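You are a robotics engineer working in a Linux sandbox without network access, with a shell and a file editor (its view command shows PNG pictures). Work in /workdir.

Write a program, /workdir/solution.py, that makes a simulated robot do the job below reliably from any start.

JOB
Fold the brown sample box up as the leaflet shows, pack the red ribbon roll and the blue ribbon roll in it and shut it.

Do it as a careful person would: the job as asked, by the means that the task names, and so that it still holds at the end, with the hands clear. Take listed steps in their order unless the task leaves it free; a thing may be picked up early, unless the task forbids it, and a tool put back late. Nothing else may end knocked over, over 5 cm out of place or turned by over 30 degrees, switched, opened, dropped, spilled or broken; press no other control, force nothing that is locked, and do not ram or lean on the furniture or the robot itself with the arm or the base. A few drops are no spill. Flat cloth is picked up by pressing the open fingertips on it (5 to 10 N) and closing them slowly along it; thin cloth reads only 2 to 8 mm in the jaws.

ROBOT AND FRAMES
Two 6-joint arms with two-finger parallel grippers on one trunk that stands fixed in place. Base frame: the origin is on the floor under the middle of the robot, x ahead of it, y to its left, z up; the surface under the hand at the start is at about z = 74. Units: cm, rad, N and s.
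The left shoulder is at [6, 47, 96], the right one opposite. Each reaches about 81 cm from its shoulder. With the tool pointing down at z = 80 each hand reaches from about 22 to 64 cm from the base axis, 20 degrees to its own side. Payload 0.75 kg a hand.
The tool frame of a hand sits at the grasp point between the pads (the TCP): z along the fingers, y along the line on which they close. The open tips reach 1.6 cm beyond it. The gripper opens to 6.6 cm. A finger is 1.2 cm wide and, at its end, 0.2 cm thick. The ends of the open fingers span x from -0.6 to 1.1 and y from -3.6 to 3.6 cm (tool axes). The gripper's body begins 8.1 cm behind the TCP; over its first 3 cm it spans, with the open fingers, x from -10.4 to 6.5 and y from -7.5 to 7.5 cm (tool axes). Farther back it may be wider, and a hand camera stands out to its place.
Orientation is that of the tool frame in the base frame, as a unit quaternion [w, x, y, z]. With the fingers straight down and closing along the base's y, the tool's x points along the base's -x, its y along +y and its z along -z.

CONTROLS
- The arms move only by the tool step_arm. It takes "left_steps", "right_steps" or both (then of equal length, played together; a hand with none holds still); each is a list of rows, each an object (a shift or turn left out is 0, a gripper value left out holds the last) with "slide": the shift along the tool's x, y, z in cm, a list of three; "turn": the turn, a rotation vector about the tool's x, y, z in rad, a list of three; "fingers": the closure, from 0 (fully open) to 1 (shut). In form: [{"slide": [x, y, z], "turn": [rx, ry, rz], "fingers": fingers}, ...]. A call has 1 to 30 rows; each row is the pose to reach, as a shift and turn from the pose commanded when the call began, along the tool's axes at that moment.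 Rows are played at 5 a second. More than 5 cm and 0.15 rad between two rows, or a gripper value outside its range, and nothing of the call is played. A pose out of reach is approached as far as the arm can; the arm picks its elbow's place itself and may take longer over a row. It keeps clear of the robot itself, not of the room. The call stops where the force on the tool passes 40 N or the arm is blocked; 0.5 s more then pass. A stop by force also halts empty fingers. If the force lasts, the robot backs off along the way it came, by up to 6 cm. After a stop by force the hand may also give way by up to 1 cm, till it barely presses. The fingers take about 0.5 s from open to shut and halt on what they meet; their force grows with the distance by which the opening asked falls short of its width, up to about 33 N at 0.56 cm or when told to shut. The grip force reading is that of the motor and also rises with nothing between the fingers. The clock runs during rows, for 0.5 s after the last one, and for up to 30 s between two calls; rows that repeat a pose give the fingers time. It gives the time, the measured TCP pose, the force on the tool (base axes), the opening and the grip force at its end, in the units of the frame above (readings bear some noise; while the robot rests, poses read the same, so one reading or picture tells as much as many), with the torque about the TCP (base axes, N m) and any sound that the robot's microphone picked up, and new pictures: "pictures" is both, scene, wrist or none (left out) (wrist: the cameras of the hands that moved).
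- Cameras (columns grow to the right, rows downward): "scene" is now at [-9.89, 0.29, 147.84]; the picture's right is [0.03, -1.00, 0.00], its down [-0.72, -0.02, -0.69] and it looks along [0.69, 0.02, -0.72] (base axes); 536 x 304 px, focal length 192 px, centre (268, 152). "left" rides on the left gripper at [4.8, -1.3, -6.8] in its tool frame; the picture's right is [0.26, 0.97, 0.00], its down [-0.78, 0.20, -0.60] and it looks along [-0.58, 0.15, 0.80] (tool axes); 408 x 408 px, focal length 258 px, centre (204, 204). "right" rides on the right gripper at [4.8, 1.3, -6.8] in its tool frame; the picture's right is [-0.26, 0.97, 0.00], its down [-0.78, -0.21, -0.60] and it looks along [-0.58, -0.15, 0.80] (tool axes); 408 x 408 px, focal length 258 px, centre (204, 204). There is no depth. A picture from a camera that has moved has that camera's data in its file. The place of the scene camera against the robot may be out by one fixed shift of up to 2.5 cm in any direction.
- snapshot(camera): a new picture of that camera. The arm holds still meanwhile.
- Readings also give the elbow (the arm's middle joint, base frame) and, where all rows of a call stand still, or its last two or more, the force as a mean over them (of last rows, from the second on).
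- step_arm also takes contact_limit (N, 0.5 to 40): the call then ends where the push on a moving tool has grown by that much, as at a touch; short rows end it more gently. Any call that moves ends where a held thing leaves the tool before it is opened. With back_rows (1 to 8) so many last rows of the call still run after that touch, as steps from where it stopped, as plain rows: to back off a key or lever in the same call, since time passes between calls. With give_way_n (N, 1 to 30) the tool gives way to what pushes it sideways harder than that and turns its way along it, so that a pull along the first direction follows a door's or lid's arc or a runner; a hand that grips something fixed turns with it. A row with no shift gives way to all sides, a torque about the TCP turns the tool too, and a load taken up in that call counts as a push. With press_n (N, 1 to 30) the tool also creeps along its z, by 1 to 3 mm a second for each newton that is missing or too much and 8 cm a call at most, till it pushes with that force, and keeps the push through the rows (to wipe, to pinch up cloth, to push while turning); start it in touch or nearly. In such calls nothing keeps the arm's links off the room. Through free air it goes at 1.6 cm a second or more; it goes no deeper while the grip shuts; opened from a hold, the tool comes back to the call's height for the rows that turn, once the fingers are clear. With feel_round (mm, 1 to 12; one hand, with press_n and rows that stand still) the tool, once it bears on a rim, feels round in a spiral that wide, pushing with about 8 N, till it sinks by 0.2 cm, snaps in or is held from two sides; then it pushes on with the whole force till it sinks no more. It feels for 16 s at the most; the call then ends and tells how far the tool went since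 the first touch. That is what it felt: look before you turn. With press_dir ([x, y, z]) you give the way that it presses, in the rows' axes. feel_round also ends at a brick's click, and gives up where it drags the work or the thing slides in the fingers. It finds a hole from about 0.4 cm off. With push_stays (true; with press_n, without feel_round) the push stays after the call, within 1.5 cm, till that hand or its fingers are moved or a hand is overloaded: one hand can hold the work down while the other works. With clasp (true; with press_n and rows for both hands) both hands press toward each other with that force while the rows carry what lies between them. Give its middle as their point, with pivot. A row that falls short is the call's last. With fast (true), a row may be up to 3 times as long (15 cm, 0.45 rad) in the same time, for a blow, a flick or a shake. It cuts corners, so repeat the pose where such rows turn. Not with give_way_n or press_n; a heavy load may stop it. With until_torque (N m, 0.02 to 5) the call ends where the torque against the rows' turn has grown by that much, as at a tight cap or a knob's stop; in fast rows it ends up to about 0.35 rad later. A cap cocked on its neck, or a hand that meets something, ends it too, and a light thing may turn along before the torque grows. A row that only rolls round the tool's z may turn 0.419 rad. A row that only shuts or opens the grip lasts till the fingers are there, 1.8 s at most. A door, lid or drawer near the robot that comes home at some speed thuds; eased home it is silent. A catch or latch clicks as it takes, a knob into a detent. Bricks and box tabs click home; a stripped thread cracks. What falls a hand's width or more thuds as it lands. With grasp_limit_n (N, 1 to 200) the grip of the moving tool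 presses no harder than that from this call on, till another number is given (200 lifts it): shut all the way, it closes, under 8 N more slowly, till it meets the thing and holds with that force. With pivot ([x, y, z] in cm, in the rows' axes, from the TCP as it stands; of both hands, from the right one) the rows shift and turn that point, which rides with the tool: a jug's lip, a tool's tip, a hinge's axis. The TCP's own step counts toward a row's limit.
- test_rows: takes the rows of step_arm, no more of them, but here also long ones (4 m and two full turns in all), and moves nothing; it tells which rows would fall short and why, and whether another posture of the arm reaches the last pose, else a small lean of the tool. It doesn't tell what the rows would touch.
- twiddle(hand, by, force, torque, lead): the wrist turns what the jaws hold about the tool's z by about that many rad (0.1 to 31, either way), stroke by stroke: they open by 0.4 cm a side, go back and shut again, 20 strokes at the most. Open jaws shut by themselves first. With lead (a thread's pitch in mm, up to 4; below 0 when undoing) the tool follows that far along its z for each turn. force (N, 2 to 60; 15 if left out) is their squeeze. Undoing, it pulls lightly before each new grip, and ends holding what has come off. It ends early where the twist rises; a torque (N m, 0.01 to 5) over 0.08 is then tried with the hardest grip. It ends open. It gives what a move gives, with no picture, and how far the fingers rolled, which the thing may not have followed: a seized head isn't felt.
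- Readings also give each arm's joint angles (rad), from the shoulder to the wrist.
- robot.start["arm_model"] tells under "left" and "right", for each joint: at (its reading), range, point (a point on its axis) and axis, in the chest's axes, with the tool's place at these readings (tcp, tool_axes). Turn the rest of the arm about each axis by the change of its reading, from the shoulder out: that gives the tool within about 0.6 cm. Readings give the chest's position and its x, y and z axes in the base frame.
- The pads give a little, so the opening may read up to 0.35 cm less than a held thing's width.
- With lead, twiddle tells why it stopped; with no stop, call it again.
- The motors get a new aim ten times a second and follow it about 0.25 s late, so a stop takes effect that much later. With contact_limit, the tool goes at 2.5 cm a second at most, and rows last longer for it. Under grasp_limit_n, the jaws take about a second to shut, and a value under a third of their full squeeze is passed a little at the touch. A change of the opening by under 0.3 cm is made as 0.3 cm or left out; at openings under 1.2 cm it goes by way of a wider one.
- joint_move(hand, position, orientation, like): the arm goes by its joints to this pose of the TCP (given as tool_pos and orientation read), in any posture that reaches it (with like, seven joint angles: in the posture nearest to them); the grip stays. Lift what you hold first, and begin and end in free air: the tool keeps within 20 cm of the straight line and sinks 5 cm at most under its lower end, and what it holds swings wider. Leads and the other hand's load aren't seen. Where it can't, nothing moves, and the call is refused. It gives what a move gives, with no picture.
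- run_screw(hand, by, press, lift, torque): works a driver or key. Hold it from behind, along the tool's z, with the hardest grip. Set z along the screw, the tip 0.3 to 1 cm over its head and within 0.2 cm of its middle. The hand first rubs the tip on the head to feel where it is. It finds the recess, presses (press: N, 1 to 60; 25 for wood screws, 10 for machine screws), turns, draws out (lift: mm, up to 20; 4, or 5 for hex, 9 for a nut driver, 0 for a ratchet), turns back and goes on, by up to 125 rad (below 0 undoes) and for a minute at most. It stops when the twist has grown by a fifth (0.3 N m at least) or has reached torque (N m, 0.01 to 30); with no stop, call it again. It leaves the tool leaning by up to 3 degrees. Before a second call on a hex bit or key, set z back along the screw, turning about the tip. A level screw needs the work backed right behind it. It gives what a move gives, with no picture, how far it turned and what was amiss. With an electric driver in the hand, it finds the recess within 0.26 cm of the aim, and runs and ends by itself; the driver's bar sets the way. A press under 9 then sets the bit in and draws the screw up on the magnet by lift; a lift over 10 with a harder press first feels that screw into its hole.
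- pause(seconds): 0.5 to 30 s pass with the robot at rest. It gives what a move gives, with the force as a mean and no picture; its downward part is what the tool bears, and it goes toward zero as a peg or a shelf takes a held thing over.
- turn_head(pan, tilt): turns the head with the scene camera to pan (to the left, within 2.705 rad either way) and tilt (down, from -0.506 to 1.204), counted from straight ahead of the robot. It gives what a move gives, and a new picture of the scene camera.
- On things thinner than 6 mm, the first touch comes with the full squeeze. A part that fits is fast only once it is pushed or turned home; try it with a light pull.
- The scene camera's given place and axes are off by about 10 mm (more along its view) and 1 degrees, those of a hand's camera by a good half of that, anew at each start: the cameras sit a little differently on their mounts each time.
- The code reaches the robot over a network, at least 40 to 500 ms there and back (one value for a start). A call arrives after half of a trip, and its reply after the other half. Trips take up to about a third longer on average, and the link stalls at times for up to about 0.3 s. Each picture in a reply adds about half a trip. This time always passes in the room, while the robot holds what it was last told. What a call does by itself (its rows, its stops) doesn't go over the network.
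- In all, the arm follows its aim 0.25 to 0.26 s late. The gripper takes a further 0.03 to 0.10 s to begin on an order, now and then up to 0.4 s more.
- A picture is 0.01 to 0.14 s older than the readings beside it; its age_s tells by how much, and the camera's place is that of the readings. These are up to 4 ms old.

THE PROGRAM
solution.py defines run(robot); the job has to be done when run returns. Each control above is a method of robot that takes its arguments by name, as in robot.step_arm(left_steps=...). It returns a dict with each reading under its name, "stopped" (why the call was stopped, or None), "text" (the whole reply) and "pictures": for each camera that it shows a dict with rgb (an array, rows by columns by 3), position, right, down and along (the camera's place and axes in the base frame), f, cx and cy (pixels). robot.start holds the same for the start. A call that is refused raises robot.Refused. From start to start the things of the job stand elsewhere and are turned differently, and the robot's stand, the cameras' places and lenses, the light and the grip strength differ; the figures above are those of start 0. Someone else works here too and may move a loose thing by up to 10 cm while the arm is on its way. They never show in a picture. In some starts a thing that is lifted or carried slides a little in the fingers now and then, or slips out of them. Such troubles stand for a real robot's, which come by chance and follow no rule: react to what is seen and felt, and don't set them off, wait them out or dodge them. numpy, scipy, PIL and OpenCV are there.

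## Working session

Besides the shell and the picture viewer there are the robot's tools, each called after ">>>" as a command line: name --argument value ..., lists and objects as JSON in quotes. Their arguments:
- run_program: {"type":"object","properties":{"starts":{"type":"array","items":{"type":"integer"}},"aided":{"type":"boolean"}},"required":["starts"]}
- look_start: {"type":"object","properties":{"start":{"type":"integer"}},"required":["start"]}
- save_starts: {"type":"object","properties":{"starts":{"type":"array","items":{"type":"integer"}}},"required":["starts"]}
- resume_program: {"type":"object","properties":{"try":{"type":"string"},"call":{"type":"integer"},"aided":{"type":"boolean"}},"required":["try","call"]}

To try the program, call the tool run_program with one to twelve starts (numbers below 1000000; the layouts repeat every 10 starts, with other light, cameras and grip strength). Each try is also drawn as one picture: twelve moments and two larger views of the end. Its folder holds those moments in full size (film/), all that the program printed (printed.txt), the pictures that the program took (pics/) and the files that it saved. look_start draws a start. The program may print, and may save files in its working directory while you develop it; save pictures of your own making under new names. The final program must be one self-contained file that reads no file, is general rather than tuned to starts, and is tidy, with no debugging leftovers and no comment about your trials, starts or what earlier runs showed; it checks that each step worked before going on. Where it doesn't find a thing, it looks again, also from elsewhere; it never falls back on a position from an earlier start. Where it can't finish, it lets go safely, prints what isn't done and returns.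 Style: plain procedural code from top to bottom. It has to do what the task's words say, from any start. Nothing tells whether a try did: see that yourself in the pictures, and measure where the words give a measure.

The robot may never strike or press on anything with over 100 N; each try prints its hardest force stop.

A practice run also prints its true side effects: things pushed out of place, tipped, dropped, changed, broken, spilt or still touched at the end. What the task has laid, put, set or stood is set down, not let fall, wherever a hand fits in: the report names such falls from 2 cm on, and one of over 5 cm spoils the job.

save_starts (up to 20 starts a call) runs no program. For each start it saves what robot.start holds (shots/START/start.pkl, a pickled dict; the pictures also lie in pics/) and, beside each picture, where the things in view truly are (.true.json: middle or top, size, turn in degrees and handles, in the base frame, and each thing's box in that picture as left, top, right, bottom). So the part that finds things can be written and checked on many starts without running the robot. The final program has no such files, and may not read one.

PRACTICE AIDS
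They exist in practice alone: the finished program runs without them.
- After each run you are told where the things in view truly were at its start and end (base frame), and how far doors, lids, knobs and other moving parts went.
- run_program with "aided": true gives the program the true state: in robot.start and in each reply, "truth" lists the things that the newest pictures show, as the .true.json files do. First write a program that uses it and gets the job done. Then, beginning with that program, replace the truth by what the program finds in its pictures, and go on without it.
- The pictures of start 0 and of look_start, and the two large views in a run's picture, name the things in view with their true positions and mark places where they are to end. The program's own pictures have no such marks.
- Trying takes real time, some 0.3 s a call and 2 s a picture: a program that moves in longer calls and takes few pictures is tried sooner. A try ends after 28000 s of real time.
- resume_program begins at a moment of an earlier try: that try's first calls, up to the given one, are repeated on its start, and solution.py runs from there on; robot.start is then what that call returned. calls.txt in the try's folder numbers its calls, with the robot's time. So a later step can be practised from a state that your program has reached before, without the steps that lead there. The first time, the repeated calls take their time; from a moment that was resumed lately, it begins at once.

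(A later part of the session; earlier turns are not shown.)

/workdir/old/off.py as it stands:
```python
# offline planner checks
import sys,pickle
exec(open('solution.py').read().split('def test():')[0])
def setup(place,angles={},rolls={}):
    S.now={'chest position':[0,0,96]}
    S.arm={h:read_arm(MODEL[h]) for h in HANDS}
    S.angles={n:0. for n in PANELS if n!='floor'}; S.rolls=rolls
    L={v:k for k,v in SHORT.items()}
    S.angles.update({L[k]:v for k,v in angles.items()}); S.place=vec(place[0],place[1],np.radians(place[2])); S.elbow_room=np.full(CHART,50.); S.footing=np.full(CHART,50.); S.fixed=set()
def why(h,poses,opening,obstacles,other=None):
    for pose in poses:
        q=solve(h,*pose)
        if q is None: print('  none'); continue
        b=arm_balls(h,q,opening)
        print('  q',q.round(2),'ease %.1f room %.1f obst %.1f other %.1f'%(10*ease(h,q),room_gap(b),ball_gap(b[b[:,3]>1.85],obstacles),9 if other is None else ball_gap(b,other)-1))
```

>>> run_program --starts '[106,109,116,119,126,129,110,120,112,113]' --aided true

```text
start 106: the program ran to its end; ended at 793 s after 557 calls; force stops 1, the hardest at 40 N; side effects: none; picture: runs/082_start106/film.png
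truly, at the start (base frame, cm): brown sample box middle [41.6, -20.1, 74.1], turned 130.0 degrees; ribbon roll middle [46.8, 2.8, 74.9], turned -171.0 degrees; brown sample box inside top [41.5, -20.2, 74.3], turned 130.0 degrees; ribbon roll middle [61.0, -5.5, 74.9], turned -121.0 degrees; brown sample box back wall middle [33.5, -27.0, 74.1], turned to -0.0 degrees (shut 90.0, open 0.0); brown sample box left back ear middle [40.1, -34.6, 74.1], turned to 0.0 degrees (shut 90.0, open 0.0); brown sample box left side middle [48.1, -27.8, 74.1], turned to -0.0 degrees (shut 90.0, open 0.0); brown sample box lid middle [25.8, -33.5, 74.1], turned to 0.0 degrees (shut 90.0, open 0.0); brown sample box right back ear middle [27.0, -19.2, 74.1], turned to 0.0 degrees (shut 90.0, open 0.0); brown sample box left lid wing middle [31.5, -40.6, 74.1], turned to 0.0 degrees (shut 90.0, open 0.0); brown sample box right side middle [35.0, -12.4, 74.1], turned to -0.0 degrees (shut 90.0, open 0.0); brown sample box right lid wing middle [19.7, -26.8, 74.1], turned to 0.0 degrees (shut 90.0, open 0.0); brown sample box front wall middle [49.7, -13.2, 74.1], turned to -0.0 degrees (shut 90.0, open 0.0); brown sample box left front ear middle [56.3, -20.8, 74.1], turned to -0.0 degrees (shut 90.0, open 0.0); brown sample box lid flap middle [18.5, -39.8, 74.1], turned to 0.0 degrees (shut 90.0, open 0.0); brown sample box wall top middle [51.8, -11.4, 74.1], turned to -0.0 degrees (shut 90.0, open 0.0)
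truly, at the end (base frame, cm): brown sample box middle [43.2, -5.1, 74.2], turned -179.0 degrees; ribbon roll middle [58.0, 18.3, 74.9], turned 160.0 degrees; brown sample box inside top [43.2, -5.3, 74.3], turned -179.0 degrees; ribbon roll middle [61.0, -5.5, 74.9], turned -121.0 degrees; brown sample box right lid wing middle [34.3, -26.3, 74.2], turned to 0.1 degrees (shut 90.0, open 0.0); brown sample box lid flap middle [43.5, -35.5, 74.2], turned to 0.0 degrees (shut 90.0, open 0.0); brown sample box lid middle [43.4, -25.9, 74.1], turned to 0.0 degrees (shut 90.0, open 0.0); brown sample box right back ear middle [35.2, -15.8, 76.6], turned to -1.8 degrees (shut 90.0, open 0.0); brown sample box inner wall middle [43.0, 10.8, 75.2], turned to 24.3 degrees (shut 90.0, open 0.0); brown sample box right front ear middle [34.9, 5.5, 76.6], turned to -1.8 degrees (shut 90.0, open 0.0); brown sample box left lid wing middle [52.5, -26.1, 74.2], turned to 0.3 degrees (shut 90.0, open 0.0); brown sample box wall top middle [43.0, 8.3, 74.2], turned to -0.3 degrees (shut 90.0, open 0.0); brown sample box back wall middle [43.3, -15.8, 74.2], turned to -0.0 degrees (shut 90.0, open 0.0); box leaflet middle [61.7, -45.5, 87.3], turned -145.0 degrees; brown sample box front wall middle [43.0, 5.5, 74.2], turned to 0.3 degrees (shut 90.0, open 0.0); brown sample box left back ear middle [51.5, -15.6, 76.5], turned to -3.2 degrees (shut 90.0, open 0.0)
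truly, parts that move: brown sample box back wall turns from 90 (shut) to 0 (open) degrees: -0 at the start, -0.1 to 0.4 on the way, -0 at the end; brown sample box left back ear turns from 90 (shut) to 0 (open) degrees: 0 at the start, -17.3 to 0.1 on the way, -3.2 at the end; brown sample box left side turns from 90 (shut) to 0 (open) degrees: -0 at the start, -0 to 142.5 on the way, 79.8 at the end; brown sample box lid turns from 90 (shut) to 0 (open) degrees: 0 at the start, -0.5 to 0 on the way, 0 at the end; brown sample box right back ear turns from 90 (shut) to 0 (open) degrees: 0 at the start, -16.8 to 0.3 on the way, -1.8 at the end; brown sample box left lid wing turns from 90 (shut) to 0 (open) degrees: 0 at the start, 0 to 0.4 on the way, 0.3 at the end; brown sample box right side turns from 90 (shut) to 0 (open) degrees: -0 at the start, -0 to 142.4 on the way, 81.4 at the end; brown sample box right lid wing turns from 90 (shut) to 0 (open) degrees: 0 at the start, 0 to 0.1 on the way, 0.1 at the end
Stopped: the box is not to be seen - not done: fold sides, fold ears, fold front, fold lid edges, fold back wall, pack rolls, shut box

start 109: the program ran to its end; ended at 1895 s after 1219 calls; force stops 0; side effects: none; picture: runs/082_start109/film.png
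truly, at the start (base frame, cm): brown sample box middle [39.8, 1.6, 74.1], turned 152.0 degrees; ribbon roll middle [46.2, 28.6, 74.9], turned -93.0 degrees; brown sample box inside top [39.7, 1.5, 74.3], turned 152.0 degrees; ribbon roll middle [58.6, 27.8, 74.9], turned -54.0 degrees; brown sample box back wall middle [34.7, -7.7, 74.1], turned to -0.0 degrees (shut 90.0, open 0.0); brown sample box right back ear middle [25.9, -2.8, 74.1], turned to 0.0 degrees (shut 90.0, open 0.0); brown sample box left back ear middle [43.6, -12.5, 74.1], turned to 0.0 degrees (shut 90.0, open 0.0); brown sample box right side middle [30.9, 6.5, 74.1], turned to -0.0 degrees (shut 90.0, open 0.0); brown sample box lid middle [29.9, -16.6, 74.1], turned to 0.0 degrees (shut 90.0, open 0.0); brown sample box left side middle [48.7, -3.2, 74.1], turned to -0.0 degrees (shut 90.0, open 0.0); brown sample box right lid wing middle [21.8, -12.5, 74.1], turned to 0.0 degrees (shut 90.0, open 0.0); brown sample box inner wall middle [47.5, 15.8, 74.1], turned to -0.0 degrees (shut 90.0, open 0.0); brown sample box left lid wing middle [37.7, -21.2, 74.1], turned to 0.0 degrees (shut 90.0, open 0.0); brown sample box right front ear middle [36.0, 15.9, 74.1], turned to -0.0 degrees (shut 90.0, open 0.0); brown sample box wall top middle [46.2, 13.4, 74.1], turned to -0.0 degrees (shut 90.0, open 0.0); brown sample box front wall middle [44.9, 11.0, 74.1], turned to -0.0 degrees (shut 90.0, open 0.0)
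truly, at the end (base frame, cm): brown sample box wall top middle [37.9, 8.1, 79.1], turned to 79.3 degrees (shut 90.0, open 0.0); brown sample box front wall middle [37.8, 8.4, 76.6], turned to 89.5 degrees (shut 90.0, open 0.0); brown sample box inner wall middle [37.9, 7.7, 76.8], turned to 99.7 degrees (shut 90.0, open 0.0); brown sample box lid middle [39.1, -0.4, 78.8], turned to 93.9 degrees (shut 90.0, open 0.0); brown sample box back wall middle [40.2, -7.9, 76.6], turned to 87.6 degrees (shut 90.0, open 0.0); brown sample box right side middle [31.4, -0.8, 76.6], turned to 89.5 degrees (shut 90.0, open 0.0); brown sample box right lid wing middle [32.0, -1.1, 77.0], turned to 93.5 degrees (shut 90.0, open 0.0); brown sample box left side middle [46.6, 1.4, 76.6], turned to 89.5 degrees (shut 90.0, open 0.0)
truly, parts that move: brown sample box back wall turns from 90 (shut) to 0 (open) degrees: -0 at the start, -0.8 to 90.5 on the way, 87.6 at the end; brown sample box right back ear turns from 90 (shut) to 0 (open) degrees: 0 at the start, -22.5 to 152.1 on the way, 89.7 at the end; brown sample box left back ear turns from 90 (shut) to 0 (open) degrees: 0 at the start, -21.7 to 153.5 on the way, 89.7 at the end; brown sample box right side turns from 90 (shut) to 0 (open) degrees: -0 at the start, -0 to 144.5 on the way, 89.5 at the end; brown sample box lid turns from 90 (shut) to 0 (open) degrees: 0 at the start, -1.1 to 93.9 on the way, 93.9 at the end; brown sample box left side turns from 90 (shut) to 0 (open) degrees: -0 at the start, -0 to 144.2 on the way, 89.5 at the end; brown sample box right lid wing turns from 90 (shut) to 0 (open) degrees: 0 at the start, 0 to 166.5 on the way, 93.5 at the end; brown sample box inner wall turns from 90 (shut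) to 0 (open) degrees: -0 at the start, -0.2 to 123.9 on the way, 99.7 at the end
The box is folded, packed and shut.

start 116: the program ran to its end; ended at 1788 s after 1197 calls; force stops 0; side effects: none; picture: runs/082_start116/film.png
truly, at the start (base frame, cm): brown sample box middle [41.6, -20.1, 74.1], turned 130.0 degrees; ribbon roll middle [46.8, 2.8, 74.9], turned -171.0 degrees; brown sample box inside top [41.5, -20.2, 74.3], turned 130.0 degrees; ribbon roll middle [61.0, -5.5, 74.9], turned -121.0 degrees; brown sample box back wall middle [33.5, -27.0, 74.1], turned to -0.0 degrees (shut 90.0, open 0.0); brown sample box left back ear middle [40.1, -34.6, 74.1], turned to 0.0 degrees (shut 90.0, open 0.0); brown sample box lid middle [25.8, -33.5, 74.1], turned to 0.0 degrees (shut 90.0, open 0.0); brown sample box left lid wing middle [31.5, -40.6, 74.1], turned to 0.0 degrees (shut 90.0, open 0.0); brown sample box right back ear middle [27.0, -19.2, 74.1], turned to 0.0 degrees (shut 90.0, open 0.0); brown sample box right lid wing middle [19.7, -26.8, 74.1], turned to 0.0 degrees (shut 90.0, open 0.0); brown sample box left side middle [48.1, -27.8, 74.1], turned to -0.0 degrees (shut 90.0, open 0.0); brown sample box right front ear middle [43.2, -5.4, 74.1], turned to -0.0 degrees (shut 90.0, open 0.0); brown sample box right side middle [35.0, -12.4, 74.1], turned to -0.0 degrees (shut 90.0, open 0.0); box leaflet middle [61.7, -45.5, 87.3], turned -145.0 degrees; brown sample box front wall middle [49.7, -13.2, 74.1], turned to -0.0 degrees (shut 90.0, open 0.0); brown sample box left front ear middle [56.3, -20.8, 74.1], turned to -0.0 degrees (shut 90.0, open 0.0)
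truly, at the end (base frame, cm): brown sample box middle [38.7, 1.6, 74.1], turned -179.0 degrees; brown sample box wall top middle [38.5, 9.5, 79.1], turned to 82.2 degrees (shut 90.0, open 0.0); brown sample box right front ear middle [33.8, 9.3, 76.6], turned to 89.6 degrees (shut 90.0, open 0.0); brown sample box front wall middle [38.5, 9.8, 76.6], turned to 89.5 degrees (shut 90.0, open 0.0); brown sample box inner wall middle [38.5, 9.1, 76.7], turned to 96.9 degrees (shut 90.0, open 0.0); box leaflet middle [61.7, -45.5, 87.3], turned -145.0 degrees; brown sample box lid middle [38.7, 0.9, 78.9], turned to 93.6 degrees (shut 90.0, open 0.0); brown sample box right side middle [31.1, 1.4, 76.6], turned to 89.4 degrees (shut 90.0, open 0.0); brown sample box right lid wing middle [31.7, 1.0, 77.0], turned to 94.5 degrees (shut 90.0, open 0.0); brown sample box back wall middle [38.9, -6.7, 76.6], turned to 87.5 degrees (shut 90.0, open 0.0); brown sample box left side middle [46.4, 1.8, 76.6], turned to 89.4 degrees (shut 90.0, open 0.0)
truly, parts that move: brown sample box back wall turns from 90 (shut) to 0 (open) degrees: -0 at the start, -1.3 to 90.5 on the way, 87.5 at the end; brown sample box left back ear turns from 90 (shut) to 0 (open) degrees: 0 at the start, -8.7 to 156.7 on the way, 89.6 at the end; brown sample box lid turns from 90 (shut) to 0 (open) degrees: 0 at the start, -0.5 to 93.6 on the way, 93.6 at the end; brown sample box left lid wing turns from 90 (shut) to 0 (open) degrees: 0 at the start, 0 to 167.8 on the way, 93.9 at the end; brown sample box right back ear turns from 90 (shut) to 0 (open) degrees: 0 at the start, -20.5 to 154.6 on the way, 89.6 at the end; brown sample box right lid wing turns from 90 (shut) to 0 (open) degrees: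 0 at the start, 0 to 169.4 on the way, 94.5 at the end; brown sample box left side turns from 90 (shut) to 0 (open) degrees: -0 at the start, -0 to 138.7 on the way, 89.4 at the end; brown sample box right front ear turns from 90 (shut) to 0 (open) degrees: -0 at the start, -20.6 to 165.3 on the way, 89.6 at the end
The box is folded, packed and shut.

start 119: the program ran to its end; ended at 1764 s after 1185 calls; force stops 0; side effects: none; picture: runs/082_start119/film.png
truly, at the start (base frame, cm): brown sample box middle [39.8, 1.6, 74.1], turned 152.0 degrees; ribbon roll middle [46.2, 28.6, 74.9], turned -93.0 degrees; brown sample box inside top [39.7, 1.5, 74.3], turned 152.0 degrees; ribbon roll middle [58.6, 27.8, 74.9], turned -54.0 degrees; brown sample box right back ear middle [25.9, -2.8, 74.1], turned to 0.0 degrees (shut 90.0, open 0.0); brown sample box back wall middle [34.7, -7.7, 74.1], turned to -0.0 degrees (shut 90.0, open 0.0); brown sample box right front ear middle [36.0, 15.9, 74.1], turned to -0.0 degrees (shut 90.0, open 0.0); brown sample box right side middle [30.9, 6.5, 74.1], turned to -0.0 degrees (shut 90.0, open 0.0); brown sample box right lid wing middle [21.8, -12.5, 74.1], turned to 0.0 degrees (shut 90.0, open 0.0); brown sample box lid middle [29.9, -16.6, 74.1], turned to 0.0 degrees (shut 90.0, open 0.0); brown sample box inner wall middle [47.5, 15.8, 74.1], turned to -0.0 degrees (shut 90.0, open 0.0); brown sample box wall top middle [46.2, 13.4, 74.1], turned to -0.0 degrees (shut 90.0, open 0.0); brown sample box left back ear middle [43.6, -12.5, 74.1], turned to 0.0 degrees (shut 90.0, open 0.0); brown sample box front wall middle [44.9, 11.0, 74.1], turned to -0.0 degrees (shut 90.0, open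 0.0); brown sample box left lid wing middle [37.7, -21.2, 74.1], turned to 0.0 degrees (shut 90.0, open 0.0); brown sample box left side middle [48.7, -3.2, 74.1], turned to -0.0 degrees (shut 90.0, open 0.0)
truly, at the end (base frame, cm): brown sample box middle [40.0, 0.3, 74.1], turned 178.0 degrees; brown sample box wall top middle [40.3, 8.2, 79.1], turned to 77.8 degrees (shut 90.0, open 0.0); brown sample box front wall middle [40.3, 8.5, 76.6], turned to 89.6 degrees (shut 90.0, open 0.0); brown sample box inner wall middle [40.3, 7.8, 76.8], turned to 101.2 degrees (shut 90.0, open 0.0); brown sample box right side middle [32.4, 0.6, 76.6], turned to 89.4 degrees (shut 90.0, open 0.0); brown sample box lid middle [40.0, -0.4, 78.9], turned to 93.7 degrees (shut 90.0, open 0.0); brown sample box right back ear middle [34.8, -7.3, 76.6], turned to 89.7 degrees (shut 90.0, open 0.0); brown sample box back wall middle [39.8, -7.9, 76.6], turned to 87.6 degrees (shut 90.0, open 0.0); brown sample box left side middle [47.7, 0.1, 76.6], turned to 89.4 degrees (shut 90.0, open 0.0)
truly, parts that move: brown sample box right back ear turns from 90 (shut) to 0 (open) degrees: 0 at the start, -23.7 to 154.5 on the way, 89.7 at the end; brown sample box back wall turns from 90 (shut) to 0 (open) degrees: -0 at the start, -0.9 to 90.5 on the way, 87.6 at the end; brown sample box right front ear turns from 90 (shut) to 0 (open) degrees: -0 at the start, -23.7 to 165.1 on the way, 89.6 at the end; brown sample box right side turns from 90 (shut) to 0 (open) degrees: -0 at the start, -0 to 145 on the way, 89.4 at the end; brown sample box right lid wing turns from 90 (shut) to 0 (open) degrees: 0 at the start, 0 to 169.4 on the way, 95.6 at the end; brown sample box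 lid turns from 90 (shut) to 0 (open) degrees: 0 at the start, -0.5 to 93.7 on the way, 93.7 at the end; brown sample box inner wall turns from 90 (shut) to 0 (open) degrees: -0 at the start, -0.1 to 124 on the way, 101.2 at the end; brown sample box wall top turns from 90 (shut) to 0 (open) degrees: -0 at the start, -3.7 to 93.8 on the way, 77.8 at the end
The box is folded, packed and shut.

start 126: the program ran to its end; ended at 1968 s after 1225 calls; force stops 2, the hardest at 40 N; side effects: none; picture: runs/082_start126/film.png
truly, at the start (base frame, cm): brown sample box middle [41.6, -20.1, 74.1], turned 130.0 degrees; ribbon roll middle [46.8, 2.8, 74.9], turned -171.0 degrees; brown sample box inside top [41.5, -20.2, 74.3], turned 130.0 degrees; ribbon roll middle [61.0, -5.5, 74.9], turned -121.0 degrees; brown sample box left back ear middle [40.1, -34.6, 74.1], turned to 0.0 degrees (shut 90.0, open 0.0); brown sample box right front ear middle [43.2, -5.4, 74.1], turned to -0.0 degrees (shut 90.0, open 0.0); brown sample box back wall middle [33.5, -27.0, 74.1], turned to -0.0 degrees (shut 90.0, open 0.0); brown sample box left lid wing middle [31.5, -40.6, 74.1], turned to 0.0 degrees (shut 90.0, open 0.0); brown sample box left side middle [48.1, -27.8, 74.1], turned to -0.0 degrees (shut 90.0, open 0.0); brown sample box right side middle [35.0, -12.4, 74.1], turned to -0.0 degrees (shut 90.0, open 0.0); brown sample box lid middle [25.8, -33.5, 74.1], turned to 0.0 degrees (shut 90.0, open 0.0); box leaflet middle [61.7, -45.5, 87.3], turned -145.0 degrees; brown sample box right back ear middle [27.0, -19.2, 74.1], turned to 0.0 degrees (shut 90.0, open 0.0); brown sample box front wall middle [49.7, -13.2, 74.1], turned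 to -0.0 degrees (shut 90.0, open 0.0); brown sample box right lid wing middle [19.7, -26.8, 74.1], turned to 0.0 degrees (shut 90.0, open 0.0); brown sample box wall top middle [51.8, -11.4, 74.1], turned to -0.0 degrees (shut 90.0, open 0.0)
truly, at the end (base frame, cm): brown sample box middle [40.9, -1.6, 74.1], turned -177.0 degrees; brown sample box wall top middle [40.4, 6.2, 79.1], turned to 80.6 degrees (shut 90.0, open 0.0); brown sample box front wall middle [40.4, 6.6, 76.6], turned to 89.5 degrees (shut 90.0, open 0.0); box leaflet middle [61.7, -45.5, 87.3], turned -145.0 degrees; brown sample box inner wall middle [40.5, 5.9, 76.7], turned to 98.4 degrees (shut 90.0, open 0.0); brown sample box back wall middle [41.3, -9.9, 76.6], turned to 87.6 degrees (shut 90.0, open 0.0); brown sample box right side middle [33.2, -2.0, 76.6], turned to 89.5 degrees (shut 90.0, open 0.0); brown sample box lid middle [40.9, -2.3, 78.8], turned to 94.0 degrees (shut 90.0, open 0.0); brown sample box right lid wing middle [33.9, -2.4, 76.9], turned to 95.4 degrees (shut 90.0, open 0.0); brown sample box left side middle [48.5, -1.2, 76.6], turned to 89.5 degrees (shut 90.0, open 0.0)
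truly, parts that move: brown sample box left back ear turns from 90 (shut) to 0 (open) degrees: 0 at the start, -14.8 to 152.9 on the way, 89.6 at the end; brown sample box right front ear turns from 90 (shut) to 0 (open) degrees: -0 at the start, -27.9 to 161.9 on the way, 89.6 at the end; brown sample box back wall turns from 90 (shut) to 0 (open) degrees: -0 at the start, -0.7 to 90.5 on the way, 87.6 at the end; brown sample box left lid wing turns from 90 (shut) to 0 (open) degrees: 0 at the start, 0 to 166.9 on the way, 94 at the end; brown sample box left side turns from 90 (shut) to 0 (open) degrees: -0 at the start, -0 to 141.7 on the way, 89.5 at the end; brown sample box right side turns from 90 (shut) to 0 (open) degrees: -0 at the start, -0 to 147 on the way, 89.5 at the end; brown sample box lid turns from 90 (shut) to 0 (open) degrees: 0 at the start, -0.5 to 94 on the way, 94 at the end; brown sample box right back ear turns from 90 (shut) to 0 (open) degrees: 0 at the start, -27.9 to 153.1 on the way, 89.6 at the end
The box is folded, packed and shut.

start 129: the program ran to its end; ended at 2340 s after 1158 calls; force stops 1, the hardest at 40 N; side effects: none; picture: runs/082_start129/film.png
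truly, at the start (base frame, cm): brown sample box middle [39.8, 1.7, 74.1], turned 152.0 degrees; ribbon roll middle [46.2, 28.6, 74.9], turned -93.0 degrees; brown sample box inside top [39.7, 1.5, 74.3], turned 152.0 degrees; ribbon roll middle [58.6, 27.9, 74.9], turned -54.0 degrees; brown sample box back wall middle [34.7, -7.7, 74.1], turned to -0.0 degrees (shut 90.0, open 0.0); brown sample box right side middle [30.9, 6.5, 74.1], turned to -0.0 degrees (shut 90.0, open 0.0); brown sample box right back ear middle [25.9, -2.8, 74.1], turned to 0.0 degrees (shut 90.0, open 0.0); brown sample box left side middle [48.7, -3.2, 74.1], turned to -0.0 degrees (shut 90.0, open 0.0); brown sample box left back ear middle [43.6, -12.5, 74.1], turned to 0.0 degrees (shut 90.0, open 0.0); brown sample box front wall middle [44.9, 11.0, 74.1], turned to -0.0 degrees (shut 90.0, open 0.0); brown sample box lid middle [29.9, -16.6, 74.1], turned to 0.0 degrees (shut 90.0, open 0.0); brown sample box right front ear middle [36.0, 15.9, 74.1], turned to -0.0 degrees (shut 90.0, open 0.0); brown sample box right lid wing middle [21.8, -12.5, 74.1], turned to 0.0 degrees (shut 90.0, open 0.0); brown sample box wall top middle [46.2, 13.4, 74.1], turned to -0.0 degrees (shut 90.0, open 0.0); brown sample box left lid wing middle [37.8, -21.2, 74.1], turned to 0.0 degrees (shut 90.0, open 0.0); brown sample box left front ear middle [53.8, 6.3, 74.1], turned to -0.0 degrees (shut 90.0, open 0.0)
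truly, at the end (base frame, cm): brown sample box wall top middle [38.2, 8.2, 79.1], turned to 85.1 degrees (shut 90.0, open 0.0); brown sample box front wall middle [38.1, 8.5, 76.6], turned to 89.4 degrees (shut 90.0, open 0.0); brown sample box inner wall middle [38.3, 7.8, 76.7], turned to 94.0 degrees (shut 90.0, open 0.0); brown sample box lid middle [39.7, -0.3, 78.8], turned to 94.1 degrees (shut 90.0, open 0.0); brown sample box right side middle [32.0, -0.9, 76.6], turned to 89.5 degrees (shut 90.0, open 0.0); brown sample box back wall middle [40.9, -7.7, 76.6], turned to 87.6 degrees (shut 90.0, open 0.0); brown sample box right lid wing middle [32.7, -1.2, 76.9], turned to 96.0 degrees (shut 90.0, open 0.0); brown sample box left side middle [47.1, 1.7, 76.6], turned to 89.5 degrees (shut 90.0, open 0.0)
truly, parts that move: brown sample box back wall turns from 90 (shut) to 0 (open) degrees: -0 at the start, -1.3 to 90.5 on the way, 87.6 at the end; brown sample box right side turns from 90 (shut) to 0 (open) degrees: -0 at the start, -0 to 141.1 on the way, 89.5 at the end; brown sample box right back ear turns from 90 (shut) to 0 (open) degrees: 0 at the start, -13.7 to 149 on the way, 89.5 at the end; brown sample box left side turns from 90 (shut) to 0 (open) degrees: -0 at the start, -0 to 142.4 on the way, 89.5 at the end; brown sample box left back ear turns from 90 (shut) to 0 (open) degrees: 0 at the start, -17.1 to 153.5 on the way, 89.5 at the end; brown sample box front wall turns from 90 (shut) to 0 (open) degrees: -0 at the start, -0.2 to 91.9 on the way, 89.4 at the end; brown sample box lid turns from 90 (shut) to 0 (open) degrees: 0 at the start, -0.5 to 94.1 on the way, 94.1 at the end; brown sample box right front ear turns from 90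 (shut) to 0 (open) degrees: -0 at the start, -13.7 to 166.6 on the way, 89.6 at the end
The box is folded, packed and shut.

start 110: the program ran to its end; ended at 2113 s after 1211 calls; force stops 0; side effects: none; picture: runs/082_start110/film.png
truly, at the start (base frame, cm): brown sample box middle [32.7, -18.6, 74.1], turned 151.0 degrees; ribbon roll middle [52.2, 0.3, 74.9], turned -117.0 degrees; brown sample box inside top [32.6, -18.7, 74.3], turned 151.0 degrees; ribbon roll middle [56.9, -10.1, 74.9], turned -171.0 degrees; brown sample box inner wall middle [40.5, -4.4, 74.1], turned to 0.0 degrees (shut 90.0, open 0.0); brown sample box right front ear middle [29.0, -4.3, 74.1], turned to -0.0 degrees (shut 90.0, open 0.0); brown sample box wall top middle [39.2, -6.8, 74.1], turned to -0.0 degrees (shut 90.0, open 0.0); brown sample box front wall middle [37.8, -9.3, 74.1], turned to -0.0 degrees (shut 90.0, open 0.0); brown sample box left side middle [41.5, -23.5, 74.1], turned to -0.0 degrees (shut 90.0, open 0.0); brown sample box left back ear middle [36.4, -32.7, 74.1], turned to 0.0 degrees (shut 90.0, open 0.0); brown sample box back wall middle [27.5, -27.9, 74.1], turned to -0.0 degrees (shut 90.0, open 0.0); brown sample box right side middle [23.8, -13.7, 74.1], turned to -0.0 degrees (shut 90.0, open 0.0); brown sample box left front ear middle [46.7, -14.1, 74.1], turned to -0.0 degrees (shut 90.0, open 0.0); brown sample box left lid wing middle [30.5, -41.4, 74.1], turned to 0.0 degrees (shut 90.0, open 0.0); box leaflet middle [60.8, -47.5, 87.3], turned -147.0 degrees; brown sample box lid middle [22.7, -36.7, 74.1], turned to 0.0 degrees (shut 90.0, open 0.0)
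truly, at the end (base frame, cm): brown sample box middle [42.2, -1.9, 74.1], turned 179.0 degrees; box leaflet middle [60.8, -47.5, 87.3], turned -147.0 degrees; brown sample box wall top middle [42.3, 5.9, 79.1], turned to 81.3 degrees (shut 90.0, open 0.0); brown sample box right front ear middle [37.6, 6.0, 76.6], turned to 89.6 degrees (shut 90.0, open 0.0); brown sample box front wall middle [42.3, 6.2, 76.6], turned to 89.5 degrees (shut 90.0, open 0.0); brown sample box inner wall middle [42.3, 5.5, 76.7], turned to 97.7 degrees (shut 90.0, open 0.0); brown sample box back wall middle [42.0, -10.2, 76.6], turned to 87.6 degrees (shut 90.0, open 0.0); brown sample box right side middle [34.5, -1.8, 76.6], turned to 89.5 degrees (shut 90.0, open 0.0); brown sample box right lid wing middle [35.2, -2.2, 77.0], turned to 96.5 degrees (shut 90.0, open 0.0); brown sample box lid middle [42.2, -2.6, 78.8], turned to 94.0 degrees (shut 90.0, open 0.0); brown sample box left side middle [49.8, -2.1, 76.6], turned to 89.5 degrees (shut 90.0, open 0.0)
truly, parts that move: brown sample box inner wall turns from 90 (shut) to 0 (open) degrees: 0 at the start, -0.3 to 122 on the way, 97.7 at the end; brown sample box right front ear turns from 90 (shut) to 0 (open) degrees: -0 at the start, -27.6 to 158.8 on the way, 89.6 at the end; brown sample box wall top turns from 90 (shut) to 0 (open) degrees: -0 at the start, -3.3 to 93.9 on the way, 81.3 at the end; brown sample box front wall turns from 90 (shut) to 0 (open) degrees: -0 at the start, -0.3 to 91.8 on the way, 89.5 at the end; brown sample box left side turns from 90 (shut) to 0 (open) degrees: -0 at the start, -0 to 141.6 on the way, 89.5 at the end; brown sample box left back ear turns from 90 (shut) to 0 (open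) degrees: 0 at the start, -14.7 to 153.7 on the way, 89.7 at the end; brown sample box back wall turns from 90 (shut) to 0 (open) degrees: -0 at the start, -1.3 to 90.5 on the way, 87.6 at the end; brown sample box right side turns from 90 (shut) to 0 (open) degrees: -0 at the start, -0 to 146.2 on the way, 89.5 at the end
The box is folded, packed and shut.

start 120: the program ran to its end; ended at 2252 s after 1318 calls; force stops 1, the hardest at 40 N; side effects: none; picture: runs/082_start120/film.png
truly, at the start (base frame, cm): brown sample box middle [32.7, -18.6, 74.1], turned 151.0 degrees; ribbon roll middle [52.2, 0.3, 74.9], turned -117.0 degrees; brown sample box inside top [32.6, -18.7, 74.3], turned 151.0 degrees; ribbon roll middle [56.9, -10.1, 74.9], turned -171.0 degrees; brown sample box left side middle [41.5, -23.5, 74.1], turned to -0.0 degrees (shut 90.0, open 0.0); brown sample box back wall middle [27.5, -27.9, 74.1], turned to -0.0 degrees (shut 90.0, open 0.0); brown sample box left back ear middle [36.4, -32.7, 74.1], turned to 0.0 degrees (shut 90.0, open 0.0); brown sample box right front ear middle [29.0, -4.3, 74.1], turned to -0.0 degrees (shut 90.0, open 0.0); brown sample box inner wall middle [40.5, -4.4, 74.1], turned to 0.0 degrees (shut 90.0, open 0.0); brown sample box wall top middle [39.2, -6.8, 74.1], turned to -0.0 degrees (shut 90.0, open 0.0); brown sample box front wall middle [37.8, -9.3, 74.1], turned to -0.0 degrees (shut 90.0, open 0.0); brown sample box right side middle [23.8, -13.7, 74.1], turned to -0.0 degrees (shut 90.0, open 0.0); brown sample box left front ear middle [46.7, -14.1, 74.1], turned to -0.0 degrees (shut 90.0, open 0.0); brown sample box lid middle [22.7, -36.7, 74.1], turned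 to 0.0 degrees (shut 90.0, open 0.0); brown sample box left lid wing middle [30.5, -41.4, 74.1], turned to 0.0 degrees (shut 90.0, open 0.0); brown sample box lid flap middle [18.0, -45.2, 74.1], turned to 0.0 degrees (shut 90.0, open 0.0)
truly, at the end (base frame, cm): box leaflet middle [60.8, -47.5, 87.3], turned -147.0 degrees; brown sample box wall top middle [41.3, 4.8, 79.1], turned to 81.3 degrees (shut 90.0, open 0.0); brown sample box back wall middle [40.4, -11.3, 76.6], turned to 87.5 degrees (shut 90.0, open 0.0); brown sample box front wall middle [41.3, 5.2, 76.6], turned to 89.5 degrees (shut 90.0, open 0.0); brown sample box inner wall middle [41.3, 4.5, 76.7], turned to 97.8 degrees (shut 90.0, open 0.0); brown sample box lid middle [40.8, -3.7, 78.9], turned to 93.3 degrees (shut 90.0, open 0.0); brown sample box right lid wing middle [33.8, -3.0, 77.0], turned to 95.6 degrees (shut 90.0, open 0.0); brown sample box right side middle [33.2, -2.6, 76.6], turned to 89.4 degrees (shut 90.0, open 0.0); brown sample box left side middle [48.5, -3.4, 76.6], turned to 89.4 degrees (shut 90.0, open 0.0)
truly, parts that move: brown sample box left side turns from 90 (shut) to 0 (open) degrees: -0 at the start, -0 to 143.7 on the way, 89.4 at the end; brown sample box back wall turns from 90 (shut) to 0 (open) degrees: -0 at the start, -1.4 to 90.5 on the way, 87.5 at the end; brown sample box left back ear turns from 90 (shut) to 0 (open) degrees: 0 at the start, -20.5 to 153.3 on the way, 89.6 at the end; brown sample box right front ear turns from 90 (shut) to 0 (open) degrees: -0 at the start, -26.8 to 165.2 on the way, 89.6 at the end; brown sample box inner wall turns from 90 (shut) to 0 (open) degrees: 0 at the start, -0.1 to 122.1 on the way, 97.8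 at the end; brown sample box wall top turns from 90 (shut) to 0 (open) degrees: -0 at the start, -3.1 to 93.8 on the way, 81.3 at the end; brown sample box front wall turns from 90 (shut) to 0 (open) degrees: -0 at the start, -0.3 to 90.7 on the way, 89.5 at the end; brown sample box right side turns from 90 (shut) to 0 (open) degrees: -0 at the start, -0 to 148.1 on the way, 89.4 at the end
The box is folded, packed and shut.

start 112: the program ran to its end; ended at 1744 s after 1144 calls; force stops 3, the hardest at 40 N; side effects: none; picture: runs/082_start112/film.png
truly, at the start (base frame, cm): brown sample box middle [46.4, 2.5, 74.1], turned 176.0 degrees; ribbon roll middle [32.7, 29.4, 74.9], turned -111.0 degrees; brown sample box inside top [46.4, 2.3, 74.3], turned 176.0 degrees; ribbon roll middle [57.8, 28.4, 74.9], turned -101.0 degrees; brown sample box right back ear middle [35.5, -7.3, 74.1], turned to 0.0 degrees (shut 90.0, open 0.0); brown sample box right side middle [36.3, 3.3, 74.1], turned to -0.0 degrees (shut 90.0, open 0.0); brown sample box back wall middle [45.6, -8.1, 74.1], turned to -0.0 degrees (shut 90.0, open 0.0); brown sample box right lid wing middle [35.7, -17.8, 74.1], turned to 0.0 degrees (shut 90.0, open 0.0); brown sample box lid middle [44.8, -18.2, 74.1], turned to 0.0 degrees (shut 90.0, open 0.0); brown sample box right front ear middle [37.2, 14.0, 74.1], turned to -0.0 degrees (shut 90.0, open 0.0); brown sample box left back ear middle [55.7, -8.8, 74.1], turned to 0.0 degrees (shut 90.0, open 0.0); brown sample box front wall middle [47.2, 13.1, 74.1], turned to -0.0 degrees (shut 90.0, open 0.0); brown sample box left side middle [56.5, 1.7, 74.1], turned to -0.0 degrees (shut 90.0, open 0.0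); brown sample box left lid wing middle [53.9, -19.2, 74.1], turned to 0.0 degrees (shut 90.0, open 0.0); brown sample box inner wall middle [47.6, 18.6, 74.1], turned to 0.0 degrees (shut 90.0, open 0.0); brown sample box lid flap middle [44.1, -27.8, 74.1], turned to 0.0 degrees (shut 90.0, open 0.0)
truly, at the end (base frame, cm): brown sample box wall top middle [38.4, 7.7, 79.1], turned to 82.1 degrees (shut 90.0, open 0.0); brown sample box front wall middle [38.3, 8.0, 76.6], turned to 89.5 degrees (shut 90.0, open 0.0); brown sample box inner wall middle [38.5, 7.3, 76.7], turned to 97.0 degrees (shut 90.0, open 0.0); brown sample box lid middle [39.7, -0.8, 78.9], turned to 93.5 degrees (shut 90.0, open 0.0); brown sample box back wall middle [40.9, -8.2, 76.6], turned to 87.5 degrees (shut 90.0, open 0.0); brown sample box right side middle [32.0, -1.2, 76.6], turned to 89.4 degrees (shut 90.0, open 0.0); brown sample box right lid wing middle [32.7, -1.6, 77.0], turned to 94.5 degrees (shut 90.0, open 0.0); brown sample box left side middle [47.2, 1.1, 76.6], turned to 89.4 degrees (shut 90.0, open 0.0)
truly, parts that move: brown sample box right back ear turns from 90 (shut) to 0 (open) degrees: 0 at the start, -15.6 to 150.4 on the way, 89.6 at the end; brown sample box right side turns from 90 (shut) to 0 (open) degrees: -0 at the start, -0 to 141.8 on the way, 89.4 at the end; brown sample box back wall turns from 90 (shut) to 0 (open) degrees: -0 at the start, -1.3 to 90.5 on the way, 87.5 at the end; brown sample box right lid wing turns from 90 (shut) to 0 (open) degrees: 0 at the start, 0 to 169.3 on the way, 94.5 at the end; brown sample box lid turns from 90 (shut) to 0 (open) degrees: 0 at the start, -0.4 to 93.5 on the way, 93.5 at the end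; brown sample box right front ear turns from 90 (shut) to 0 (open) degrees: -0 at the start, -15.6 to 165 on the way, 89.6 at the end; brown sample box left back ear turns from 90 (shut) to 0 (open) degrees: 0 at the start, -9.2 to 155.4 on the way, 89.6 at the end; brown sample box front wall turns from 90 (shut) to 0 (open) degrees: -0 at the start, -0.9 to 91.3 on the way, 89.5 at the end
The box is folded, packed and shut.

start 113: the program ran to its end; ended at 1762 s after 1092 calls; force stops 1, the hardest at 40 N; side effects: none; picture: runs/082_start113/film.png
truly, at the start (base frame, cm): brown sample box middle [41.5, 4.2, 74.1], turned 144.0 degrees; ribbon roll middle [35.3, 28.0, 74.9], turned -72.0 degrees; brown sample box inside top [41.4, 4.0, 74.3], turned 144.0 degrees; ribbon roll middle [50.6, 28.4, 74.9], turned -91.0 degrees; brown sample box right back ear middle [27.1, 1.6, 74.1], turned to 0.0 degrees (shut 90.0, open 0.0); brown sample box back wall middle [35.2, -4.4, 74.1], turned to -0.0 degrees (shut 90.0, open 0.0); brown sample box right lid wing middle [21.7, -7.5, 74.1], turned to 0.0 degrees (shut 90.0, open 0.0); brown sample box lid middle [29.3, -12.6, 74.1], turned to 0.0 degrees (shut 90.0, open 0.0); brown sample box right front ear middle [39.7, 18.8, 74.1], turned to -0.0 degrees (shut 90.0, open 0.0); brown sample box right side middle [33.3, 10.1, 74.1], turned to -0.0 degrees (shut 90.0, open 0.0); brown sample box inner wall middle [51.0, 17.2, 74.1], turned to 0.0 degrees (shut 90.0, open 0.0); brown sample box left back ear middle [43.4, -10.3, 74.1], turned to 0.0 degrees (shut 90.0, open 0.0); brown sample box wall top middle [49.4, 15.0, 74.1], turned to -0.0 degrees (shut 90.0, open 0.0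); brown sample box left lid wing middle [36.4, -18.2, 74.1], turned to 0.0 degrees (shut 90.0, open 0.0); brown sample box lid flap middle [23.6, -20.4, 74.1], turned to 0.0 degrees (shut 90.0, open 0.0); brown sample box front wall middle [47.8, 12.8, 74.1], turned to -0.0 degrees (shut 90.0, open 0.0)
truly, at the end (base frame, cm): brown sample box middle [39.8, 0.0, 74.1], turned -180.0 degrees; brown sample box wall top middle [39.7, 7.8, 79.1], turned to 79.8 degrees (shut 90.0, open 0.0); brown sample box right front ear middle [35.0, 7.8, 76.6], turned to 89.6 degrees (shut 90.0, open 0.0); brown sample box front wall middle [39.7, 8.2, 76.6], turned to 89.5 degrees (shut 90.0, open 0.0); brown sample box inner wall middle [39.7, 7.4, 76.7], turned to 99.2 degrees (shut 90.0, open 0.0); brown sample box right back ear middle [34.9, -7.9, 76.6], turned to 89.8 degrees (shut 90.0, open 0.0); brown sample box back wall middle [39.8, -8.3, 76.6], turned to 87.6 degrees (shut 90.0, open 0.0); brown sample box right side middle [32.1, -0.1, 76.6], turned to 89.5 degrees (shut 90.0, open 0.0); brown sample box lid middle [39.8, -0.7, 78.8], turned to 94.2 degrees (shut 90.0, open 0.0); brown sample box left side middle [47.4, 0.0, 76.6], turned to 89.5 degrees (shut 90.0, open 0.0)
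truly, parts that move: brown sample box right back ear turns from 90 (shut) to 0 (open) degrees: 0 at the start, -25 to 153.9 on the way, 89.8 at the end; brown sample box back wall turns from 90 (shut) to 0 (open) degrees: -0 at the start, -1.8 to 90.5 on the way, 87.6 at the end; brown sample box right lid wing turns from 90 (shut) to 0 (open) degrees: 0 at the start, 0 to 169.2 on the way, 95.2 at the end; brown sample box lid turns from 90 (shut) to 0 (open) degrees: 0 at the start, -1 to 94.2 on the way, 94.2 at the end; brown sample box right front ear turns from 90 (shut) to 0 (open) degrees: -0 at the start, -25 to 162.8 on the way, 89.6 at the end; brown sample box right side turns from 90 (shut) to 0 (open) degrees: -0 at the start, -0 to 145.3 on the way, 89.5 at the end; brown sample box inner wall turns from 90 (shut) to 0 (open) degrees: 0 at the start, -0.3 to 121.2 on the way, 99.2 at the end; brown sample box left back ear turns from 90 (shut) to 0 (open) degrees: 0 at the start, -22.1 to 151 on the way, 89.7 at the end
The box is folded, packed and shut.
```

```bash
cd /workdir; cat runs/082_start106/dev.txt | cut -c1-170; cat off.py; tail -32 runs/082_start109/dev.txt | cut -c1-170
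```

```text
60 calibrated miss 0.22 [-1.2  0.3 -0.2 -0.7  1.4 -1.5] [-0.7 -0.   0.3 -2.  -0.5 -5. ]
64 move_roll red
88 look t99 (42.1 -20.9 129) e(0.5 -0.8 -1) cpu0
92 look t102 (42.1 -20.9 129) e(0.5 -0.8 -1) cpu0
96 look t104 (42.1 -20.9 129) e(0.5 -0.8 -1) cpu0
100 look t107 (42.1 -20.9 129) e(0.5 -0.8 -1) cpu0
100 stroke left side
128 look t148 (41.6 -21.1 127) e(0.4 -0.8 -1) cpu0
128 stroke left side
156 look t189 (41.3 -21.5 125) e(0.5 -0.8 -1) cpu0
156 stroke left side
182 look t226 (41.2 -21.6 122) e(0.5 -0.9 -1) cpu0
182 stroke left side
208 look t264 (40.9 -21.5 120) e(0.5 -0.9 -1) cpu0
208 stroke left side
235 look t303 (39.8 -20.0 119) e(0.5 -0.8 -1) LS=1/10 cpu0
235 stroke left side
265 look t348 (39.5 -20.3 117) e(0.5 -0.8 -1) LS=17/24 cpu0
265 stroke left side
291 withdraw
295 withdraw
301 withdraw
307 look t399 (39.9 -19.1 116) e(0.5 -0.8 -1) LS=28/33 cpu3
307 stroke left side
333 look t438 (39.6 -19.6 114) e(0.4 -0.8 -1) LS=66/67 cpu1
333 bend left side 154
341   bent: want [25.1  2.1] got 26 r [-5.2 -0.5  0.8] g2.3 [-1.  3. 25.] box [ 1.  -0.1] 0 LS=142 LFE=-17 LBE=-17
349 look t462 (39.1 -19.4 114) e(0.5 -0.8 -1) LS=83/81 LFE=-4/-3 LBE=-4/-3 cpu3
349 stroke right side
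369 STOP ['stroke'] step_arm stopped in row 2 (right hand): the force on the tool passed its limit at 40 N (the readings are from after the
369 UPSET in stroke ['stroke:1364', 'nudge:281', 'play:262']
369 withdraw
376 look t501 (40.3 -21.4 118) e(0.5 -0.8 -1) LS=80/81 RS=8/11 cpu1
376 stroke right side
400 look t538 (40.8 -22.4 123) e(0.4 -0.8 -1) cpu1
400 stroke right side
426 look t579 (40.7 -22.9 126) e(0.4 -0.7 -1) cpu1
426 stroke right side
453 look t620 (40.8 -23.9 128) e(0.4 -0.8 -1) RS=72/72 cpu1
453 bend right side 154
460   bent: want [25.2  2.2] got 27 r [ 5.  -0.1  0.8] g2.5 [-2.  1. 29.] box [ 1.  -0.3] 0 RS=142 RFE=-17 RBE=-17
468 look t644 (40.6 -24.5 128) e(0.4 -0.8 -1) RS=81/81 RFE=-4 cpu4
468 stroke inner wall
468   score 0.2 margin 0.3 right
495 look t693 (39.9 -25.9 132) e(0.4 -0.7 -1) cpu2
495 stroke inner wall
519 look t732 (38.8 -27.2 134) e(0.4 -0.8 -1) cpu1
519 carry [44.   -6.    3.14]
533 withdraw
537 withdraw
543 withdraw
549 withdraw
555 withdraw
557 withdraw
557 end real 438
# offline planner checks
import sys,pickle
exec(open('solution.py').read().split('def test():')[0])
MODEL={'left': {'at': [0.52255, -0.24312, 0.0, 1.9628, 0.00017, 1.4392, 0.51924], 'range': [[-3.05433, 3.05433], [-1.81514, 1.22173], [0.0, 0.0], [0.03491, 3.10669], [-3.05433, 3.05433], [-1.8326, 2.19911], [-3.05433, 3.05433]], 'point': [[6.0, 47.0, -4.8], [6.0, 47.0, 0.0], [6.0, 47.0, 0.0], [4.75, 47.72, 30.55], [21.89, 37.85, 27.59], [30.46, 32.91, 26.1], [30.3, 33.0, 15.63]], 'axis': [[0.0, 0.0, -1.0], [0.4992, 0.8665, 0.0], [0.0, 0.0, 0.0], [0.4992, 0.8665, 0.0], [-0.8569, 0.4936, 0.1483], [0.4991, 0.8665, -0.0002], [0.015, -0.0084, 0.9999]], 'slides': [False, False, False, False, False, False, False], 'tcp': [30.17, 33.08, 6.13], 'tool_axes': [[-0.9999, 0.0025, 0.0142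], [0.0026, 1.0, 0.0084], [-0.0142, 0.0084, -0.9999]]}, 'right': {'at': [-0.36739, 0.10577, 0.0, 1.87797, -0.00052, 1.18525, -0.36477], 'range': [[-3.05433, 3.05433], [-1.81514, 1.22173], [0.0, 0.0], [0.03491, 3.10669], [-3.05433, 3.05433], [-1.8326, 2.19911], [-3.05433, 3.05433]], 'point': [[6.0, -47.0, -4.81], [6.0, -47.0, 0.0], [6.0, -47.0, 0.0], [14.48, -50.26, 29.2], [31.58, -56.84, 21.18], [40.13, -60.13, 17.16], [39.86, -60.04, 6.69]], 'axis': [[0.0, 0.0, 1.0], [0.3591, 0.9333, 0.0], [0.0, 0.0, 0.0], [0.3591, 0.9333, 0.0], [0.8548, -0.329, -0.4013], [0.3589, 0.9334, -0.0005], [-0.0258, 0.0094, -0.9996]], 'slides': [False, False, False, False, False, False, False], 'tcp': [39.62, -59.95, -2.8], 'tool_axes': [[-0.9997, 0.0031, 0.025], [0.0033, 1.0, 0.0093], [-0.025, 0.0094, -0.9996]]}}
def setup(place,angles={},rolls={}):
    S.now={'chest position':[0,0,96]}
    S.arm={h:read_arm(MODEL[h]) for h in HANDS}
    S.angles={n:0. for n in PANELS if n!='floor'}; S.rolls=rolls
    L={v:k for k,v in SHORT.items()}
    S.angles.update({L[k]:v for k,v in angles.items()}); S.place=vec(place[0],place[1],np.radians(place[2])); S.elbow_room=np.full((*CHART,HEADROOM),50.); S.footing=np.full(CHART,50.); S.loose=set()
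def state(d,n):
    restore(d,n)
def why(h,poses,opening,obstacles,other=None):
    for pose in poses:
        q=solve(h,*pose)
        if q is None: print('  none'); continue
        b=arm_balls(h,q,opening)
        print('  q',q.round(2),'ease %.1f room %.1f obst %.1f other %.1f'%(10*ease(h,q),room_gap(b),ball_gap(b[b[:,3]>1.85],obstacles),9 if other is None else ball_gap(b,other)-1))
873 stroke right lid wing
895 look t1372 (42.4 -0.6 183) e(-0.0 0.7 1) RBE=72/77 cpu1
895 stroke right lid wing
917 look t1407 (43.5 -0.6 183) e(0.0 0.8 1) RBE=72/76 cpu1
917 stroke right lid wing
942 look t1447 (44.0 -1.0 183) e(0.0 0.8 1) RBE=71/76 RW=68/67 cpu1
942 bend right lid wing 168
950   bent: want [14.1  1.9] got 14 r [ 4.2 22.2  0.5] g2.0 [ 0.  1. 25.] box [0.1 0.7] 0 RW=166
958 look t1474 (44.0 -1.0 183) e(0.0 0.8 1) RBE=72/76 RW=96/94 cpu1
958 stroke lid flap
988 look t1520 (42.3 0.3 184) e(0.0 0.7 1) RBE=71/76 cpu1
988 stroke lid flap
1012 look t1558 (41.9 0.8 184) e(0.1 0.7 1) RBE=72/76 cpu1
1012 stroke lid flap
1036 look t1596 (41.3 1.8 184) e(-0.0 0.7 1) cpu1
1036 stroke lid flap
1063 look t1641 (42.1 1.7 183) e(0.0 0.7 1) FL=73/74 cpu1
1063 lift_lid
1063 carry [40.    0.    3.31]
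1076 look t1665 (40.0 -0.0 190) e(0.1 0.7 1) FL=68/74 cpu1
1087 look t1681 (40.6 -1.5 190) e(0.0 0.2 1) FL=77/74 cpu1
1105 look t1715 (40.8 -1.7 189) e(0.0 0.7 2) RBE=78/81 WT=90/79 IW=90/100 BW=25/26 LID=18/17 FL=50/49 cpu1
1114 look t1725 (40.1 -0.5 189) e(0.1 0.7 1) WT=90/79 IW=90/100 cpu1
1114 move_roll red
1138 look t1759 (40.0 -0.5 189) e(0.0 0.7 1) WT=90/79 IW=90/100 cpu1
1138 move_roll blue
1162 look t1792 (40.0 -0.5 189) e(0.0 0.7 1) WT=90/79 IW=90/100 cpu1
1162 tuck_lid
1204 look t1864 (39.1 0.7 189) e(0.1 0.4 1) LBE=82/90 RBE=82/90 WT=90/79 IW=90/100 BW=89/87 LID=88/92 FL=67/88 cpu4
1204 press_lid
1219 look t1895 (39.0 0.8 189) e(0.0 0.0 0) WT=90/79 IW=90/100 LID=89/94 FL=68/86 cpu4
1219 end real 995
```

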